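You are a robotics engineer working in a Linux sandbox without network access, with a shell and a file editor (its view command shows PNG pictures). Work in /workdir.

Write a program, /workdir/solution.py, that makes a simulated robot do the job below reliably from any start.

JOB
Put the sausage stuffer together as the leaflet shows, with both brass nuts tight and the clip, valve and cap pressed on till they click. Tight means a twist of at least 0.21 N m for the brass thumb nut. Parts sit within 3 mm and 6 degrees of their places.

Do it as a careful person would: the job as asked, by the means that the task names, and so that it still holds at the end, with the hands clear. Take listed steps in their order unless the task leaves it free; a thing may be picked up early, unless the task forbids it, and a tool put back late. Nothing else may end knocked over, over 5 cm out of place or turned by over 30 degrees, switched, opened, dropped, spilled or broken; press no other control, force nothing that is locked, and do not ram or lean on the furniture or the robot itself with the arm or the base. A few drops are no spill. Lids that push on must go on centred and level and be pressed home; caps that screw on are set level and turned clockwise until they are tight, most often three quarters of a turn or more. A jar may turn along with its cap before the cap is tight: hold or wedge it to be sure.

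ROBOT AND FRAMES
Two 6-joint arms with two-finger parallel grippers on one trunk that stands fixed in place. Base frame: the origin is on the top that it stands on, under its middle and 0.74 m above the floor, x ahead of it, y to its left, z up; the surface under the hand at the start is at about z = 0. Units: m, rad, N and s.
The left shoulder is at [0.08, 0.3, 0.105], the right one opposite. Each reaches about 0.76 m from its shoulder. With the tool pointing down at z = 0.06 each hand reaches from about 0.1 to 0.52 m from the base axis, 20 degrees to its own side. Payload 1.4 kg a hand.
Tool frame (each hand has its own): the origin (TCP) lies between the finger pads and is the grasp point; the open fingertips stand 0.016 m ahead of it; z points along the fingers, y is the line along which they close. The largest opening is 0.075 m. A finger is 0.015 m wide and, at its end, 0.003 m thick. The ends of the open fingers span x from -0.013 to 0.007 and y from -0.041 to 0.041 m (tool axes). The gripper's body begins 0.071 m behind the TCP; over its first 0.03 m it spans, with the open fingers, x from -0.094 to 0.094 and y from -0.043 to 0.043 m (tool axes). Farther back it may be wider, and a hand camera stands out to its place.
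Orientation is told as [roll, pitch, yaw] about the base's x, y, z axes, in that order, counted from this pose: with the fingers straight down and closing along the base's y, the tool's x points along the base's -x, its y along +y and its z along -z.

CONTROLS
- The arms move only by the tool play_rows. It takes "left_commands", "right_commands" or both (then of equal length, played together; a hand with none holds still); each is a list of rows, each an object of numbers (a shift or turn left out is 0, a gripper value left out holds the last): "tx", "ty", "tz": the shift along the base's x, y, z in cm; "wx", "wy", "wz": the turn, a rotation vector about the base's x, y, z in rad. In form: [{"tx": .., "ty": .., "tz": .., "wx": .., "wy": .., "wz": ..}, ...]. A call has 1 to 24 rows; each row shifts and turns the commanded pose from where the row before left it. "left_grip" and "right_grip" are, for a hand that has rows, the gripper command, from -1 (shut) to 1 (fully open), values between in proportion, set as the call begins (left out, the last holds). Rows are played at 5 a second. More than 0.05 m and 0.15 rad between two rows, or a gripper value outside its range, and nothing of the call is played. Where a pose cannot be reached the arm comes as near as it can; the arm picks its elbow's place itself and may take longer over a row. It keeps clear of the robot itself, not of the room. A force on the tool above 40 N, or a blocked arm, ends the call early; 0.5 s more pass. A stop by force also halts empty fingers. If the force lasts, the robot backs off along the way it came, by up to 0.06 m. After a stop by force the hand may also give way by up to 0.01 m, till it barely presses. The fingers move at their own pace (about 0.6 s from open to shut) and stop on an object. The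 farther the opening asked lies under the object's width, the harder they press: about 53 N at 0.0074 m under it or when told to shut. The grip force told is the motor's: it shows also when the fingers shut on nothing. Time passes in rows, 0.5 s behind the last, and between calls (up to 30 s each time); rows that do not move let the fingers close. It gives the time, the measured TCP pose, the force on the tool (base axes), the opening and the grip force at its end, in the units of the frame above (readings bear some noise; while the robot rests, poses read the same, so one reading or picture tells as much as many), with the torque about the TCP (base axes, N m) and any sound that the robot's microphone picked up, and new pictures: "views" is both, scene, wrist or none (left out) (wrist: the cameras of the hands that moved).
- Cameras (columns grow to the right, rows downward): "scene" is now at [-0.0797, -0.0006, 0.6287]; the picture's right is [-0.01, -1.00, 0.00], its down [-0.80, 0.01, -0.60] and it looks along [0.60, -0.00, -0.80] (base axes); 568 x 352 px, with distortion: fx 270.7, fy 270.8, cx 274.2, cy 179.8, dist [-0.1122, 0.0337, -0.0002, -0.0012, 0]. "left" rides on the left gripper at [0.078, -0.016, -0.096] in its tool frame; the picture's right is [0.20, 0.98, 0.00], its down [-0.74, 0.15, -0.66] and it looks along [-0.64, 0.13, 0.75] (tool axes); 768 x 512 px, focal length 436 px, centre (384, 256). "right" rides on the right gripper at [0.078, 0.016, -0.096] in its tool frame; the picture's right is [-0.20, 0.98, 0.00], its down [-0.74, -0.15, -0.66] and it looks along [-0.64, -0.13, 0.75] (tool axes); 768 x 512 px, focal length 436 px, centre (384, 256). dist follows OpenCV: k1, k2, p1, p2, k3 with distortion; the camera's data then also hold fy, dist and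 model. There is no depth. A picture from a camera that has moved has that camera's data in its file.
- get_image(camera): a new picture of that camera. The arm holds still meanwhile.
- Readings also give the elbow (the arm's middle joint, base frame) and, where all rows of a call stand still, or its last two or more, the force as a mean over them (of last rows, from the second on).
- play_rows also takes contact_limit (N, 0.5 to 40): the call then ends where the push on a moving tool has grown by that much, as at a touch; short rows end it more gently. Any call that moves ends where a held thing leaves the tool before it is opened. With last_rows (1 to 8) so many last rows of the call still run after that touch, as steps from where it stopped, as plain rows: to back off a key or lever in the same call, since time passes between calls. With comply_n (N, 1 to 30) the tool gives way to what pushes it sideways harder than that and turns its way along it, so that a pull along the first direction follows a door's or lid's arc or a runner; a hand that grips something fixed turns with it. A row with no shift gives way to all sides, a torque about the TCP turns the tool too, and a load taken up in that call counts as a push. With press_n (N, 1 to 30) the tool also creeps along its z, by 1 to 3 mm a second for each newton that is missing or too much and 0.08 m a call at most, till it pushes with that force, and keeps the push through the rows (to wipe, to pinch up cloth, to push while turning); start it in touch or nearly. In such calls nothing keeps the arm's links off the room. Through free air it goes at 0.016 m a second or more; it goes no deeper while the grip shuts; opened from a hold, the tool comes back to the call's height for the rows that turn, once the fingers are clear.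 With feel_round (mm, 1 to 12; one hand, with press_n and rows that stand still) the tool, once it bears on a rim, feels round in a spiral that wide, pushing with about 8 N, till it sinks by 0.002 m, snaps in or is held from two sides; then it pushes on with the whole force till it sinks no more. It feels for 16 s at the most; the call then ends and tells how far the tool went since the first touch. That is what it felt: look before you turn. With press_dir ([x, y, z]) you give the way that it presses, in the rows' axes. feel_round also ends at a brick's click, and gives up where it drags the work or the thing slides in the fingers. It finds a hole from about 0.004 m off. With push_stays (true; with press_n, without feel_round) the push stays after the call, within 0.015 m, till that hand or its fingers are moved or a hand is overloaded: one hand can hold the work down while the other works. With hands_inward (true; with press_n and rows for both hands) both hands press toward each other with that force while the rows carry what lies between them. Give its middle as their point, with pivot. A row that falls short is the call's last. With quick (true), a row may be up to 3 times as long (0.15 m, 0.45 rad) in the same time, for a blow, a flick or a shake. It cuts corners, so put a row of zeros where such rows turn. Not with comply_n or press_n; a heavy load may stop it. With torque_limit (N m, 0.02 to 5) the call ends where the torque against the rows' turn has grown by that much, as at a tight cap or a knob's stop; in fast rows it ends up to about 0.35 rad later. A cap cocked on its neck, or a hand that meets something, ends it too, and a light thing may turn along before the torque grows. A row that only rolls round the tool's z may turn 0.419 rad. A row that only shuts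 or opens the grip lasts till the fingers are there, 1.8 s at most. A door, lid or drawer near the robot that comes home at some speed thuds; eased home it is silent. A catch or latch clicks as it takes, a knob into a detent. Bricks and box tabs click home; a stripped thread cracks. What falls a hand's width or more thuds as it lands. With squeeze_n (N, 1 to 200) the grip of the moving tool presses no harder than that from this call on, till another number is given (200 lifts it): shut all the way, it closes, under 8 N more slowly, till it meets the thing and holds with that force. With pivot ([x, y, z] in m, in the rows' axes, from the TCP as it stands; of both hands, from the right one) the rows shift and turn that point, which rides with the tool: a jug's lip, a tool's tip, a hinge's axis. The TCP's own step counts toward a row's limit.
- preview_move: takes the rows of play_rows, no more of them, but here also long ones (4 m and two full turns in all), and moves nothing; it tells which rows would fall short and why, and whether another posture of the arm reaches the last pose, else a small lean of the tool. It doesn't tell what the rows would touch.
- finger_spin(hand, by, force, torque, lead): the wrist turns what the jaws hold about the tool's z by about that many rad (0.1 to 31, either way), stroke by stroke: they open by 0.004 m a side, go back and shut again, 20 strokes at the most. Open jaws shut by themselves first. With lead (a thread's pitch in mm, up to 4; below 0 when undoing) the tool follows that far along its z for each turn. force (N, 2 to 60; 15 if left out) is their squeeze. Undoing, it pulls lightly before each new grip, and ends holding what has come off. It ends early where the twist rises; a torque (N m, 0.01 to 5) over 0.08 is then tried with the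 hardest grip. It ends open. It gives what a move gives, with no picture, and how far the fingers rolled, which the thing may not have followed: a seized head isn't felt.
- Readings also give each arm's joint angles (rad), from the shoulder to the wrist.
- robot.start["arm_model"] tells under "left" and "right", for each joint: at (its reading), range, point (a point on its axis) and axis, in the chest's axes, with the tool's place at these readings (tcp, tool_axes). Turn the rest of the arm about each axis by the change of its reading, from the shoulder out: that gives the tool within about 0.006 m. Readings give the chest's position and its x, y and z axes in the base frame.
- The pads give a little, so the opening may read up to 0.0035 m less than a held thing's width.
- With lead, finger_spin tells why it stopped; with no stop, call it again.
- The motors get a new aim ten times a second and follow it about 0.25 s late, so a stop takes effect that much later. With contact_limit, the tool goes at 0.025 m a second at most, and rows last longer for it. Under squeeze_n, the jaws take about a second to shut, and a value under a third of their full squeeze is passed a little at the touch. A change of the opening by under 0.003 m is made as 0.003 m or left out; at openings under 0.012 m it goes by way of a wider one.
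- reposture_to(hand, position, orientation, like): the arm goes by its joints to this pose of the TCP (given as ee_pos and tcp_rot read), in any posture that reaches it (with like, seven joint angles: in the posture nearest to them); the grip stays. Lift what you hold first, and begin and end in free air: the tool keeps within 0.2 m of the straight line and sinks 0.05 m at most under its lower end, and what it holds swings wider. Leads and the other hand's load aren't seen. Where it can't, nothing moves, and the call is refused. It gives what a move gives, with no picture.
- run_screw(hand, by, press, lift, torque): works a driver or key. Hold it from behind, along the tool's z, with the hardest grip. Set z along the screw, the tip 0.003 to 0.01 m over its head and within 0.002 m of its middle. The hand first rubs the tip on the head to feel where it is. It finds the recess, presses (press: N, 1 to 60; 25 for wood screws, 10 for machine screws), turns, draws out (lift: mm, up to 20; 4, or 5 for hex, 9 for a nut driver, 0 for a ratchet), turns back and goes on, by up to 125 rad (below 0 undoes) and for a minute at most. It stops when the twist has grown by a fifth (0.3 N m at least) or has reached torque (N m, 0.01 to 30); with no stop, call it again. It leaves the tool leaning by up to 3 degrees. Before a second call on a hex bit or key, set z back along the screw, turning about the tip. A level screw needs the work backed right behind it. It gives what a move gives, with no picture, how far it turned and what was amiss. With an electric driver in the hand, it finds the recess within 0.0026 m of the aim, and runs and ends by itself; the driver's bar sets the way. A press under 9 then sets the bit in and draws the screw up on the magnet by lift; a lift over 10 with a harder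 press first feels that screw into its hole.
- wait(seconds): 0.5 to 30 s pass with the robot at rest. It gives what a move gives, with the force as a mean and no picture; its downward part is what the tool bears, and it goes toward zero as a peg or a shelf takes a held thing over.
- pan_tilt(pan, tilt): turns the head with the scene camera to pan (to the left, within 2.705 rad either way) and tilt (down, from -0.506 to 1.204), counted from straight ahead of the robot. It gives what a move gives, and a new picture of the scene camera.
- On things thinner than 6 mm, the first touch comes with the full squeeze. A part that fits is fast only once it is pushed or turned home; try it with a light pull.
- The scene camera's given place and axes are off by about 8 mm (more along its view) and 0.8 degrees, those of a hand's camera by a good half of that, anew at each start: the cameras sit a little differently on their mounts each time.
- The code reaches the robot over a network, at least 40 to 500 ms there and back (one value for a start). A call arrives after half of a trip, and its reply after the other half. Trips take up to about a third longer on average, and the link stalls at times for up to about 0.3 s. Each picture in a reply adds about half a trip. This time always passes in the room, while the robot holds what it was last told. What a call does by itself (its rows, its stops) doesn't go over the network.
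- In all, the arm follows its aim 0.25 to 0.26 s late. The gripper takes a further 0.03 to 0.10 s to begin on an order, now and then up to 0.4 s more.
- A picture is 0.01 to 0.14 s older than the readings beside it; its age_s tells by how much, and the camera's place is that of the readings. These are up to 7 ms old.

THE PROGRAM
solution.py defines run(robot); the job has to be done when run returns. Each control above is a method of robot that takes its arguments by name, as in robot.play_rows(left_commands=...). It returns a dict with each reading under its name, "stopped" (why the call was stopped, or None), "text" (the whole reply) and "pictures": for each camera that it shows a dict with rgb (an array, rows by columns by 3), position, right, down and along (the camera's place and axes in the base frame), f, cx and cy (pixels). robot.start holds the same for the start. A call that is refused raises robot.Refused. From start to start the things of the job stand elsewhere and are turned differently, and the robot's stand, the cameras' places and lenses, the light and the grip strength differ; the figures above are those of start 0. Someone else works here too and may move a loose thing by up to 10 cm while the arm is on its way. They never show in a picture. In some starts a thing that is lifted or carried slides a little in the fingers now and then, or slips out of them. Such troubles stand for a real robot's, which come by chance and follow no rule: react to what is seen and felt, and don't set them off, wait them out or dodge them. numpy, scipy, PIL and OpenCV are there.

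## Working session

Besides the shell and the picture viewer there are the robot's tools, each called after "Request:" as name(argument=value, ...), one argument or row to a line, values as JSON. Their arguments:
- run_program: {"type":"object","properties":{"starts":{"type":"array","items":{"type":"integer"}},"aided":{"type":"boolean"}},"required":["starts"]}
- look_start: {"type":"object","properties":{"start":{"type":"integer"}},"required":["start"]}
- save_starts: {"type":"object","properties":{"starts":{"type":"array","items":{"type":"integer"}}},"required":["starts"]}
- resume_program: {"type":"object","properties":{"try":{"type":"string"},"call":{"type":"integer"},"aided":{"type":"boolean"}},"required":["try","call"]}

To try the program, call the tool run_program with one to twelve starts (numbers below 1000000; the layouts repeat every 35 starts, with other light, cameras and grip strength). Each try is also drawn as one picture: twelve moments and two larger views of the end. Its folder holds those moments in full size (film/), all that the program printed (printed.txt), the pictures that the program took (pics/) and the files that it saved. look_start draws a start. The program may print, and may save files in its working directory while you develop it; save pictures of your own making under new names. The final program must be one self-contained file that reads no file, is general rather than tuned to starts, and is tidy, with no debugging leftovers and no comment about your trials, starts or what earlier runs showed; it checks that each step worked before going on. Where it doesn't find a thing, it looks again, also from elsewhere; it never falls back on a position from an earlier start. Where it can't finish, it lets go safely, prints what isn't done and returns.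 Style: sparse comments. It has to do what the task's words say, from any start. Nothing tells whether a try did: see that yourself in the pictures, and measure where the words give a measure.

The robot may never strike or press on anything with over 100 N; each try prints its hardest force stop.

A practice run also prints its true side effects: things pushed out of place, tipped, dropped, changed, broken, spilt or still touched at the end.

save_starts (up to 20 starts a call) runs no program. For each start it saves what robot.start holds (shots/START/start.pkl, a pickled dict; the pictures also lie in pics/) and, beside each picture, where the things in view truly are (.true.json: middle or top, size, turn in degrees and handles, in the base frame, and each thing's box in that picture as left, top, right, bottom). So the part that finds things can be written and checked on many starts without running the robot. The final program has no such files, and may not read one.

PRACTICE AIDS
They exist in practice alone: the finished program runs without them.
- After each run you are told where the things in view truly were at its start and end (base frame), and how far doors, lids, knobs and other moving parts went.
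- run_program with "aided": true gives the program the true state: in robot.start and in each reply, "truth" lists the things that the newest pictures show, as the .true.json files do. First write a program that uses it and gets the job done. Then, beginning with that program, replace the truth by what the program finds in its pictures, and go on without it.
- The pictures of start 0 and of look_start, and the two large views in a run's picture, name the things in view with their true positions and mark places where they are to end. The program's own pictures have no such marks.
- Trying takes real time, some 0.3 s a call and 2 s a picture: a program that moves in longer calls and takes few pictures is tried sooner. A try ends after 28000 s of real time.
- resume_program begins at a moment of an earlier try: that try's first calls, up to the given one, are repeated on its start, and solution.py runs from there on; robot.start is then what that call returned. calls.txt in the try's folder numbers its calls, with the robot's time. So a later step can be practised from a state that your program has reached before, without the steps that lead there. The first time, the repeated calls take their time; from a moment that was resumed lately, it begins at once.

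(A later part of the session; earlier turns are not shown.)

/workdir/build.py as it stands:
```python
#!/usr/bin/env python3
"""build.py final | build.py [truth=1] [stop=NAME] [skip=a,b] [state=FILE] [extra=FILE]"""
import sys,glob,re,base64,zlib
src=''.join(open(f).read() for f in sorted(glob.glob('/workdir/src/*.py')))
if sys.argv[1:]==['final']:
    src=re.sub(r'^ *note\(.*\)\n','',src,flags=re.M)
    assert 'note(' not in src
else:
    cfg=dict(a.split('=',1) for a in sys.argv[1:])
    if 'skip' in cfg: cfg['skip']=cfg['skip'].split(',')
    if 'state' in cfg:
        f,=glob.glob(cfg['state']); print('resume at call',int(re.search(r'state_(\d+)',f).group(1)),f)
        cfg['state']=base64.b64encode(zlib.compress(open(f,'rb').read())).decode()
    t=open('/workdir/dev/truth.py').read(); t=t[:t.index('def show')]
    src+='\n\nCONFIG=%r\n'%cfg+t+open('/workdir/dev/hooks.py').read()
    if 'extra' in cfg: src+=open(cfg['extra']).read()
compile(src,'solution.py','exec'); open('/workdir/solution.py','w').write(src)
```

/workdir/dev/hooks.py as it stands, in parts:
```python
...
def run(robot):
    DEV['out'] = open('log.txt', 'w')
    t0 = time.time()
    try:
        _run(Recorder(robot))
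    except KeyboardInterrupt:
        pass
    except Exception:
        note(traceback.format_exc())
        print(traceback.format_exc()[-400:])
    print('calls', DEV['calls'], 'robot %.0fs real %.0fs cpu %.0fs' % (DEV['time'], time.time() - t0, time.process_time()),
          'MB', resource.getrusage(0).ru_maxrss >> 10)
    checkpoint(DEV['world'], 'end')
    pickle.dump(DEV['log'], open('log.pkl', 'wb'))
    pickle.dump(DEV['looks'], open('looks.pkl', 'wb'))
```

Request:
run_program(
  starts=[11,12,9,5],
  aided=true,
)

```text
start 11: the program ran to its end; ended at 248 s after 104 calls; force stops 0; side effects: none; picture: runs/016_start11/film.png
truly, at the start (base frame, m): stuffer frame middle [0.386, 0.054, 0.086], turned -90.0 degrees; drip pan middle [0.154, 0.134, 0.007], turned -105.0 degrees; filled barrel middle [0.414, 0.252, 0.048], turned -111.0 degrees; stuffing horn middle [0.21, 0.221, 0.012], turned -76.0 degrees; piston middle [0.397, 0.451, 0.018], turned -147.0 degrees; gear yoke middle [0.21, -0.231, 0.023], turned -92.0 degrees; toothed rod middle [0.451, -0.09, 0.075], turned -94.0 degrees; crank middle [0.311, -0.121, 0.01], turned 92.0 degrees; horn clip middle [0.279, 0.392, 0.009], turned -28.0 degrees; air valve middle [0.291, -0.237, 0.007], turned -41.0 degrees; brass thumb nut middle [0.388, -0.392, 0.009], turned 90.0 degrees; brass thumb nut middle [0.553, -0.289, 0.009], turned 22.0 degrees; rod cap middle [0.235, -0.112, 0.011], turned 73.0 degrees; parts board middle [0.445, -0.195, 0.017], turned -94.0 degrees; drying arm middle [0.398, -0.497, 0.019], turned -90.0 degrees; drying arm middle [0.438, -0.497, 0.019], turned -90.0 degrees
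truly, at the end (base frame, m): stuffer frame middle [0.386, 0.054, 0.086], turned -90.0 degrees; drip pan middle [0.315, 0.054, 0.022], turned -90.0 degrees; filled barrel middle [0.331, 0.274, 0.048], turned -114.0 degrees; stuffing horn middle [0.21, 0.221, 0.012], turned -76.0 degrees; piston middle [0.397, 0.451, 0.018], turned -147.0 degrees; gear yoke middle [0.21, -0.231, 0.023], turned -92.0 degrees; toothed rod middle [0.451, -0.09, 0.075], turned -94.0 degrees; crank middle [0.311, -0.121, 0.01], turned 92.0 degrees; horn clip middle [0.279, 0.392, 0.009], turned -28.0 degrees; air valve middle [0.291, -0.237, 0.007], turned -41.0 degrees; brass thumb nut middle [0.388, -0.392, 0.009], turned 90.0 degrees; brass thumb nut middle [0.553, -0.289, 0.009], turned 22.0 degrees; rod cap middle [0.235, -0.112, 0.011], turned 73.0 degrees; broccoli rabe bundle middle [0.323, 0.555, 0.026], turned -20.0 degrees; broccoli rabe bundle middle [0.393, 0.555, 0.026], turned 50.0 degrees; leaflet middle [0.629, 0.105, 0.133], turned -93.0 degrees

    _run(Recorder(robot))
    ~~~~^^^^^^^^^^^^^^^^^
  File "solution.py", line 1847, in run
    do_step(world, step)
    ~~~~~~~^^^^^^^^^^^^^
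  File "solution.py", line 2003, in do_step
    _do_step(world, step)
    ~~~~~~~~^^^^^^^^^^^^^
  File "solution.py", line 1840, in do_step
    raise Trouble(f'there is no way to take the {step.name}')
<run_path>.Trouble: there is no way to take the barrel

calls 104 robot 247s real 216s cpu 27s MB 650

start 12: the program ran to its end; ended at 128 s after 43 calls; force stops 0; side effects: st drip is still touched; picture: runs/016_start12/film.png
truly, at the start (base frame, m): stuffer frame middle [0.345, 0.057, 0.086], turned -89.0 degrees; drip pan middle [0.388, 0.44, 0.007], turned -89.0 degrees; filled barrel middle [0.425, 0.221, 0.048], turned -92.0 degrees; stuffing horn middle [0.271, 0.289, 0.012], turned -89.0 degrees; piston middle [0.481, 0.39, 0.018], turned -8.0 degrees; gear yoke middle [0.286, -0.17, 0.023], turned -19.0 degrees; toothed rod middle [0.444, -0.099, 0.075], turned -83.0 degrees; crank middle [0.207, -0.305, 0.01], turned 164.0 degrees; horn clip middle [0.315, 0.374, 0.009], turned 25.0 degrees; air valve middle [0.377, -0.269, 0.007], turned -173.0 degrees; brass thumb nut middle [0.322, -0.311, 0.009], turned 77.0 degrees; brass thumb nut middle [0.451, -0.192, 0.019], turned -19.0 degrees; rod cap middle [0.491, -0.253, 0.021], turned 58.0 degrees; parts board middle [0.457, -0.203, 0.017], turned -83.0 degrees; drying arm middle [0.398, -0.497, 0.019], turned -90.0 degrees; drying arm middle [0.438, -0.497, 0.019], turned -90.0 degrees
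truly, at the end (base frame, m): stuffer frame middle [0.345, 0.057, 0.086], turned -89.0 degrees; drip pan middle [0.388, 0.44, 0.033], turned -89.0 degrees; filled barrel middle [0.425, 0.221, 0.048], turned -92.0 degrees; stuffing horn middle [0.271, 0.289, 0.012], turned -89.0 degrees; piston middle [0.481, 0.39, 0.018], turned -8.0 degrees; gear yoke middle [0.286, -0.17, 0.023], turned -19.0 degrees; toothed rod middle [0.444, -0.099, 0.075], turned -83.0 degrees; crank middle [0.207, -0.305, 0.01], turned 164.0 degrees; horn clip middle [0.315, 0.374, 0.009], turned 25.0 degrees; air valve middle [0.377, -0.269, 0.007], turned -173.0 degrees; brass thumb nut middle [0.322, -0.311, 0.009], turned 77.0 degrees; brass thumb nut middle [0.451, -0.192, 0.019], turned -19.0 degrees; rod cap middle [0.491, -0.253, 0.021], turned 58.0 degrees; broccoli rabe bundle middle [0.393, 0.555, 0.026], turned 50.0 degrees; broccoli rabe bundle middle [0.323, 0.555, 0.026], turned -20.0 degrees; serving board middle [0.323, 0.625, 0.006], turned -90.0 degrees
    travel(world, arm, self.goal(step.entry + 0.012))
    ~~~~~~^^^^^^^^^^^^^^^^^^^^^^^^^^^^^^^^^^^^^^^^^^^
  File "solution.py", line 1564, in travel
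    stopped = arm.follow(plan_path(world, arm, goal), **options)
                         ~~~~~~~~~^^^^^^^^^^^^^^^^^^
  File "solution.py", line 1267, in plan_path
    raise Trouble('there is no free path')
<run_path>.Trouble: there is no free path

calls 43 robot 128s real 105s cpu 23s MB 248

start 9: the program ran to its end; ended at 256 s after 128 calls; force stops 0; side effects: st horn is still touched; picture: runs/016_start9/film.png
truly, at the start (base frame, m): stuffer frame middle [0.401, -0.036, 0.086], turned -91.0 degrees; drip pan middle [0.155, 0.016, 0.007], turned 147.0 degrees; filled barrel middle [0.463, 0.134, 0.048], turned -108.0 degrees; stuffing horn middle [0.393, 0.282, 0.012], turned -57.0 degrees; piston middle [0.617, 0.2, 0.018], turned 6.0 degrees; gear yoke middle [0.211, -0.249, 0.023], turned -82.0 degrees; toothed rod middle [0.433, -0.264, 0.075], turned -91.0 degrees; crank middle [0.322, -0.415, 0.01], turned -71.0 degrees; horn clip middle [0.169, 0.233, 0.009], turned -3.0 degrees; air valve middle [0.365, -0.179, 0.007], turned -93.0 degrees; brass thumb nut middle [0.522, -0.358, 0.009], turned 83.0 degrees; brass thumb nut middle [0.628, -0.397, 0.009], turned -165.0 degrees; rod cap middle [0.506, -0.286, 0.011], turned -112.0 degrees; parts board middle [0.43, -0.369, 0.017], turned -92.0 degrees; broccoli rabe bundle middle [0.393, 0.455, 0.026], turned 50.0 degrees; broccoli rabe bundle middle [0.323, 0.455, 0.026], turned -20.0 degrees
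truly, at the end (base frame, m): stuffer frame middle [0.401, -0.036, 0.086], turned -91.0 degrees; drip pan middle [0.331, -0.035, 0.022], turned 89.0 degrees; filled barrel middle [0.439, -0.036, 0.063], turned -90.0 degrees; stuffing horn middle [0.395, 0.281, 0.039], turned -57.0 degrees; piston middle [0.617, 0.2, 0.018], turned 6.0 degrees; gear yoke middle [0.211, -0.249, 0.023], turned -82.0 degrees; toothed rod middle [0.433, -0.264, 0.075], turned -91.0 degrees; crank middle [0.322, -0.415, 0.01], turned -71.0 degrees; horn clip middle [0.169, 0.233, 0.009], turned -3.0 degrees; air valve middle [0.365, -0.179, 0.007], turned -93.0 degrees; brass thumb nut middle [0.522, -0.358, 0.009], turned 83.0 degrees; brass thumb nut middle [0.628, -0.397, 0.009], turned -165.0 degrees; rod cap middle [0.506, -0.286, 0.011], turned -112.0 degrees; broccoli rabe bundle middle [0.393, 0.455, 0.026], turned 50.0 degrees; broccoli rabe bundle middle [0.323, 0.455, 0.026], turned -20.0 degrees; broccoli rabe bundle middle [0.253, 0.455, 0.026], turned -90.0 degrees
^^
  File "solution.py", line 1826, in do_step
    pick(world, move.body, move.hold)
    ~~~~^^^^^^^^^^^^^^^^^^^^^^^^^^^^^
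  File "solution.py", line 1650, in pick
    check_held(world, arm, 0.5, 2)
    ~~~~~~~~~~^^^^^^^^^^^^^^^^^^^^
  File "solution.py", line 1614, in check_held
    raise Trouble(f'the {body.kind} does not show in the hand')
<run_path>.Trouble: the horn does not show in the hand

calls 128 robot 256s real 251s cpu 26s MB 648

start 5: the program ran to its end; ended at 212 s after 91 calls; force stops 0; side effects: st barrel is still touched; picture: runs/016_start5/film.png
truly, at the start (base frame, m): stuffer frame middle [0.39, -0.047, 0.086], turned -90.0 degrees; drip pan middle [0.126, -0.08, 0.007], turned 173.0 degrees; filled barrel middle [0.469, 0.15, 0.048], turned -73.0 degrees; stuffing horn middle [0.208, 0.207, 0.012], turned -57.0 degrees; piston middle [0.405, 0.268, 0.018], turned -160.0 degrees; gear yoke middle [0.228, -0.24, 0.023], turned 156.0 degrees; toothed rod middle [0.438, -0.22, 0.075], turned -90.0 degrees; crank middle [0.329, -0.385, 0.01], turned 3.0 degrees; horn clip middle [0.204, 0.047, 0.009], turned 18.0 degrees; air valve middle [0.456, -0.349, 0.017], turned 125.0 degrees; brass thumb nut middle [0.535, -0.259, 0.009], turned 178.0 degrees; brass thumb nut middle [0.603, -0.351, 0.009], turned 6.0 degrees; rod cap middle [0.357, -0.231, 0.011], turned 12.0 degrees; parts board middle [0.438, -0.325, 0.017], turned -90.0 degrees; broccoli rabe bundle middle [0.393, 0.455, 0.026], turned 50.0 degrees; broccoli rabe bundle middle [0.323, 0.455, 0.026], turned -20.0 degrees
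truly, at the end (base frame, m): stuffer frame middle [0.39, -0.047, 0.086], turned -90.0 degrees; drip pan middle [0.32, -0.047, 0.022], turned 90.0 degrees; filled barrel middle [0.461, 0.153, 0.072], turned -68.0 degrees; stuffing horn middle [0.208, 0.207, 0.012], turned -57.0 degrees; piston middle [0.405, 0.268, 0.018], turned -160.0 degrees; gear yoke middle [0.228, -0.24, 0.023], turned 156.0 degrees; toothed rod middle [0.438, -0.22, 0.075], turned -90.0 degrees; crank middle [0.329, -0.385, 0.01], turned 3.0 degrees; horn clip middle [0.204, 0.047, 0.009], turned 18.0 degrees; air valve middle [0.456, -0.349, 0.017], turned 125.0 degrees; brass thumb nut middle [0.535, -0.259, 0.009], turned 178.0 degrees; brass thumb nut middle [0.603, -0.351, 0.009], turned 6.0 degrees; rod cap middle [0.357, -0.231, 0.011], turned 12.0 degrees; leaflet middle [0.645, -0.011, 0.133], turned -90.0 degrees; drying arm middle [0.278, -0.597, 0.019], turned -90.0 degrees; serving board middle [0.323, 0.525, 0.006], turned -90.0 degrees
    travel(world, arm, self.goal(step.entry + 0.012))
    ~~~~~~^^^^^^^^^^^^^^^^^^^^^^^^^^^^^^^^^^^^^^^^^^^
  File "solution.py", line 1564, in travel
    stopped = arm.follow(plan_path(world, arm, goal), **options)
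                         ~~~~~~~~~^^^^^^^^^^^^^^^^^^
  File "solution.py", line 1267, in plan_path
    raise Trouble('there is no free path')
<run_path>.Trouble: there is no free path

calls 91 robot 212s real 190s cpu 25s MB 656
```

```bash
cd /workdir && sed -i 's/print(traceback.format_exc()\[-400:\])/print(traceback.format_exc().splitlines()[-1])/' dev/hooks.py; grep -v "found\|^  \|^$" runs/016_start9/log.txt | awk '/=====/{p=1} p' | cut -c1-200; grep -c MISSED runs/016*/log.txt
```

```text
#37 110s ===== drip pan
#37 110s move pan right False
#40 120s       saw pan sup 0.62 col 0.87 len 1261 sur 0.6 [-0.0 0.2 -0.0 | -0.0 -0.0 0.1]
#40 120s pick pan [0.2 0.7 0.0 | 0.0 -0.0 -0.1]
#42 122s       saw pan sup 0.59 col 0.79 len 1342 sur 1.3 [0.3 0.0 0.0 | 0.0 0.0 0.1]
#42 122s pick pan [-0.2 0.7 0.0 | -0.0 0.0 -0.2]
#46 128s at grasp [0.15 0.12 0.02]
#47 130s width 49.00 50
#49 132s       saw pan sup 0.58 col 0.57 len 1406 sur 6.1 [0.9 -0.1 0.8 | 0.5 0.5 0.5]
#51 137s       saw pan sup 0.56 col 0.60 len 1364 sur 2.3 [0.2 -0.1 -0.0 | -0.2 -0.6 -0.2]
#54 143s       saw frame sup 0.53 col 0.75 len 3223 sur 7.8 [-0.0 -0.0 -0.0 | -0.0 0.0 0.0]
#54 143s       saw pan sup 0.57 col 0.61 len 1355 sur 2.9 [0.0 -0.0 -0.0 | -0.3 0.1 -0.2]
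#55 143s       saw frame sup 0.62 col 0.76 len 2588 sur 8.6 [0.0 0.0 -0.0 | -0.0 -0.0 0.0]
#55 143s       saw pan sup 0.45 col 0.54 len 479 sur 2.1 [-0.5 0.1 0.7 | 0.1 -0.0 0.1]
#55 143s look drip pan [2.3 -1.3 12.4 | -0.1 -0.5 -0.3]
#57 146s       saw frame sup 0.52 col 0.81 len 3246 sur 23.9 [-0.0 -0.0 0.0 | -0.0 0.0 0.0]
#57 146s       saw pan sup 0.58 col 0.53 len 1350 sur 6.0 [0.0 -0.0 0.0 | -0.2 0.1 -0.1]
#58 146s       saw frame sup 0.59 col 0.74 len 2443 sur 6.1 [-0.0 -0.0 0.0 | -0.0 -0.0 0.0]
#58 146s       saw pan sup 0.49 col 0.49 len 475 sur 2.5 [-0.3 0.1 0.4 | 0.0 -0.1 0.0]
#58 146s look drip pan [-0.3 -0.4 5.8 | 0.4 -0.2 -0.2]
#60 149s       saw frame sup 0.66 col 0.79 len 3227 sur 2.6 [0.0 -0.0 -0.0 | -0.0 -0.0 -0.0]
#60 149s       saw pan sup 0.54 col 0.51 len 1258 sur 1.5 [-0.2 -0.1 -0.1 | -0.1 0.1 -0.0]
#61 149s       saw frame sup 0.59 col 0.75 len 2262 sur 4.5 [-0.0 -0.0 0.0 | -0.0 -0.0 -0.0]
#61 149s       saw pan sup 0.46 col 0.53 len 342 sur 2.9 [0.2 0.1 -0.3 | 0.0 -0.1 0.1]
#61 149s look drip pan [-0.7 -0.5 -0.5 | 0.1 0.0 -0.2]
#61 149s probe False [-0.7 -0.5 -0.5 | 0.1 0.0 -0.2] in by 3.66
#62 151s slid False [-0.5 -0.2 -0.6 | 0.1 0.0 -0.3]
#64 154s pressed 5 [-0.4 -0.4 -0.3 | 0.1 0.0 -0.3] 0 [-4.7 -4.1 -0.9]
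#65 154s       saw frame sup 0.67 col 0.81 len 3246 sur 1.8 [0.0 -0.0 -0.0 | -0.0 -0.0 -0.0]
#65 154s       saw pan sup 0.53 col 0.51 len 1241 sur 1.4 [-0.1 -0.1 -0.0 | -0.1 0.1 -0.0]
#66 154s       saw frame sup 0.60 col 0.75 len 2265 sur 4.4 [-0.0 -0.0 0.0 | 0.0 -0.0 0.0]
#66 154s       saw pan sup 0.49 col 0.54 len 347 sur 3.6 [0.3 -0.0 -0.4 | 0.0 -0.1 0.1]
#66 154s look drip pan [-0.6 -0.1 -0.8 | 0.0 0.1 -0.2]
#69 158s       saw frame sup 0.70 col 0.74 len 4307 sur 6.0 [0.0 -0.0 -0.0 | -0.0 -0.0 -0.0]
#69 158s       saw pan sup 0.66 col 0.79 len 1424 sur 0.6 [0.0 0.0 0.1 | 0.2 0.4 0.1]
#70 158s       saw frame sup 0.65 col 0.77 len 2615 sur 4.7 [-0.0 0.0 0.0 | -0.0 -0.0 0.0]
#70 158s       saw pan sup 0.57 col 0.72 len 513 sur 0.9 [-0.2 0.2 0.3 | 0.0 -0.0 -0.0]
#70 158s look drip pan [-0.4 -0.2 -0.5 | -0.2 -0.2 -0.1]
#71 164s ===== barrel
#71 164s move barrel left False
#75 178s       saw barrel sup 0.68 col 0.48 len 1689 sur 7.7 [0.1 -0.5 -0.0 | -0.0 0.0 -0.8]
#75 178s pick barrel [0.6 -0.1 -0.3 | 0.4 0.0 0.7]
#77 181s       saw barrel sup 0.58 col 0.38 len 2195 sur 2.2 [0.4 0.0 -0.0 | 0.0 0.0 0.2]
#77 181s pick barrel [0.2 -0.2 -0.1 | 0.3 0.0 0.5]
#79 184s at grasp [ 0.16  0.19 -0.64]
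#80 185s width 4.00 2.20
#82 187s       saw barrel sup 0.46 col 0.34 len 2520 sur 1.9 [0.5 1.3 -0.5 | 0.3 0.1 -1.5]
#85 198s       saw barrel sup 0.50 col 0.19 len 2526 sur 0.2 [0.0 0.1 -0.2 | -0.0 0.1 -0.1]
#88 205s       saw frame sup 0.64 col 0.39 len 1965 sur 3.7 [-0.0 0.0 -0.0 | 0.0 0.0 -0.0]
#88 205s       saw barrel sup 0.52 col 0.20 len 2432 sur 5.2 [0.2 -0.5 0.1 | -0.4 -0.0 -0.2]
#89 205s       saw frame sup 0.75 col 0.67 len 2096 sur 2.2 [-0.0 -0.0 0.0 | 0.0 -0.0 -0.0]
#89 205s       saw barrel sup 0.51 col 0.06 len 1082 sur 10.2 [0.2 -0.1 0.2 | -0.1 -0.2 -0.3]
#89 205s look barrel [-0.0 -2.4 20.2 | -0.8 -0.2 -0.4]
#91 208s       saw frame sup 0.66 col 0.39 len 2032 sur 12.9 [-0.0 0.0 0.0 | 0.0 -0.0 0.0]
#91 208s       saw barrel sup 0.48 col 0.19 len 2459 sur 0.8 [0.0 -0.1 -0.0 | -0.1 0.1 0.0]
#92 208s       saw frame sup 0.75 col 0.66 len 2079 sur 1.6 [0.0 0.0 -0.0 | -0.0 -0.0 -0.0]
#92 208s       saw barrel sup 0.61 col 0.06 len 1085 sur 7.9 [0.1 0.2 -0.2 | 0.0 0.0 -0.2]
#92 208s look barrel [-1.3 -3.6 13.4 | -0.5 0.4 -0.4]
#93 210s    reply: stopped in row 4 (left hand): the force on the tool changed by as much as was asked; the commanded pose now lies on the row's line, as far along as the tool got
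#95 211s       saw frame sup 0.63 col 0.42 len 1968 sur 0.5 [0.0 -0.0 0.0 | 0.0 -0.0 -0.0]
#95 211s       saw barrel sup 0.50 col 0.20 len 2416 sur 2.3 [-0.0 -0.1 0.0 | -0.1 0.0 0.1]
#96 211s       saw frame sup 0.72 col 0.66 len 2083 sur 2.9 [0.0 0.0 -0.0 | -0.0 -0.0 0.0]
#96 211s       MISSED barrel sup 0.52 col 0.05 len 1208 sur 9.3 
#96 211s       saw barrel sup 0.58 col 0.05 len 1080 sur 0.5 [0.3 0.3 0.5 | 0.2 -1.0 -1.4]
#96 211s look barrel [3.0 -0.7 17.2 | -0.1 -1.2 -1.4]
#96 211s probe True [3.0 -0.7 17.2 | -0.1 -1.2 -1.4] in by -5.27
#99 214s       saw frame sup 0.64 col 0.39 len 1943 sur 3.3 [0.0 -0.0 0.0 | 0.0 -0.0 0.0]
#99 214s       saw barrel sup 0.50 col 0.19 len 2409 sur 4.8 [0.1 -0.6 -0.2 | -0.2 0.7 0.9]
#100 214s       saw frame sup 0.72 col 0.67 len 2089 sur 2.7 [0.0 0.0 -0.0 | -0.0 -0.0 -0.0]
#100 214s       saw barrel sup 0.50 col 0.07 len 1211 sur 5.1 [0.1 0.0 0.0 | 0.1 -0.1 -0.1]
#100 214s look barrel [2.0 -0.2 20.4 | -0.0 0.3 1.0]
#102 217s       saw frame sup 0.63 col 0.40 len 2117 sur 13.6 [0.0 -0.0 0.0 | 0.0 -0.0 0.0]
#102 217s       saw barrel sup 0.49 col 0.19 len 2426 sur 1.7 [-0.2 -0.1 -0.1 | -0.0 0.2 0.2]
#103 217s       saw frame sup 0.74 col 0.68 len 2049 sur 3.6 [0.0 0.0 -0.0 | -0.0 -0.0 -0.0]
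#103 217s       saw barrel sup 0.56 col 0.05 len 1006 sur 6.4 [0.2 0.4 -0.2 | -0.0 -0.1 -0.1]
#103 217s look barrel [-1.3 -0.5 11.6 | -0.2 0.6 0.6]
#105 219s       saw frame sup 0.65 col 0.43 len 2237 sur 0.6 [-0.0 0.0 0.0 | 0.0 -0.0 0.0]
#105 219s       saw barrel sup 0.50 col 0.17 len 2323 sur 1.6 [-0.1 -0.1 -0.1 | -0.0 0.1 0.1]
#106 219s       saw frame sup 0.72 col 0.66 len 2027 sur 3.1 [0.0 0.0 -0.0 | -0.0 -0.0 -0.0]
#106 219s       saw barrel sup 0.55 col 0.07 len 1032 sur 4.4 [0.0 0.0 0.0 | -0.0 -0.0 -0.2]
#106 219s look barrel [-0.2 0.3 4.4 | -0.2 -0.1 0.1]
#106 219s probe False [-0.2 0.3 4.4 | -0.2 -0.1 0.1] in by 7.63
#107 222s slid False [0.4 0.1 -0.5 | -0.2 -0.0 -0.1]
#109 225s pressed 8 [1.3 -0.3 -1.4 | 0.2 -0.4 -0.2] 0 [ 0.9  0.6 -5.8]
#110 225s       saw frame sup 0.66 col 0.42 len 2246 sur 2.0 [-0.0 -0.0 -0.0 | -0.0 0.0 0.0]
#110 225s       saw barrel sup 0.50 col 0.16 len 2245 sur 6.7 [-0.2 -0.1 -0.0 | -0.1 0.1 0.2]
#110 225s       MISSED rod sup 0.25 col 0.39 len 231 sur 0.0 
#111 225s       saw frame sup 0.73 col 0.67 len 2034 sur 4.1 [0.0 0.0 -0.0 | -0.0 0.0 -0.0]
#111 225s       saw barrel sup 0.55 col 0.06 len 977 sur 2.6 [0.0 -0.0 0.0 | 0.0 -0.0 -0.2]
#111 225s look barrel [0.2 0.7 0.0 | 0.3 -0.4 -0.1]
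#114 230s       saw frame sup 0.68 col 0.31 len 1636 sur 7.5 [0.0 0.0 0.0 | 0.0 -0.0 -0.0]
#114 230s       saw barrel sup 0.70 col 0.32 len 1810 sur 1.7 [-0.6 0.0 -0.5 | -0.2 0.2 0.0]
#115 230s       saw frame sup 0.73 col 0.69 len 2081 sur 4.2 [0.0 0.0 -0.0 | -0.0 0.0 -0.0]
#115 230s       saw barrel sup 0.57 col 0.07 len 1194 sur 1.0 [0.1 0.3 -0.1 | 0.2 -0.1 0.2]
#115 230s look barrel [-0.3 1.0 -0.5 | 0.3 -0.3 0.2]
#116 236s ===== horn
#116 236s move horn left False
#119 244s       saw horn sup 0.70 col 0.62 len 909 sur 1.2 [-0.0 -0.0 0.0 | 0.1 0.0 -0.1]
#119 244s pick horn [0.0 0.1 -0.0 | 0.0 -0.1 0.1]
#121 247s       saw horn sup 0.62 col 0.36 len 1019 sur 0.9 [-0.3 0.4 -0.1 | -0.0 -0.1 -0.1]
#121 247s pick horn [-0.2 0.3 0.3 | 0.2 -0.1 0.1]
#125 253s at grasp [-0.58 -0.26 -0.57]
#126 254s width 20.50 21
#128 256s       MISSED horn sup 0.68 col 0.16 len 1075 sur 2.5 
#128 256s       MISSED horn sup 0.68 col 0.16 len 1074 sur 0.1 
#128 256s TROUBLE the horn does not show in the hand
#128 256s Traceback (most recent call last):
<run_path>.Trouble: the horn does not show in the hand
runs/016_start11/log.txt:52
runs/016_start12/log.txt:0
runs/016_start5/log.txt:5
runs/016_start9/log.txt:6
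```

```bash
cd /workdir; ls; wc -l src/*.py dev/*.py build.py
```

```text
build.py
dev
pics
runs
shots
solution.py
src
start0
tab.py
   241 src/a_geometry.py
   130 src/b_shapes.py
   101 src/d_arm.py
   160 src/e_filter.py
   275 src/f_vision.py
   142 src/g_motion.py
   144 src/h_world.py
     4 src/i_find.py
   310 src/j_plan.py
    51 src/k_steps.py
   238 src/m_handle.py
    51 src/n_job.py
    94 dev/ba.py
    77 dev/base0.py
    33 dev/colours.py
    50 dev/dim.py
    18 dev/eng.py
    17 dev/feas.py
    28 dev/fit_fingers.py
    16 dev/fit_frame.py
    35 dev/fit_kin.py
    32 dev/fit_parts.py
    30 dev/fitfk.py
   178 dev/hooks.py
    18 dev/j.py
     8 dev/lib.py
    14 dev/mont.py
     6 dev/o.py
    15 dev/offline.py
    46 dev/runs.py
    68 dev/shapes_p.py
     8 dev/sub.py
    15 dev/tab.py
    40 dev/truth.py
    17 build.py
  2710 total
```

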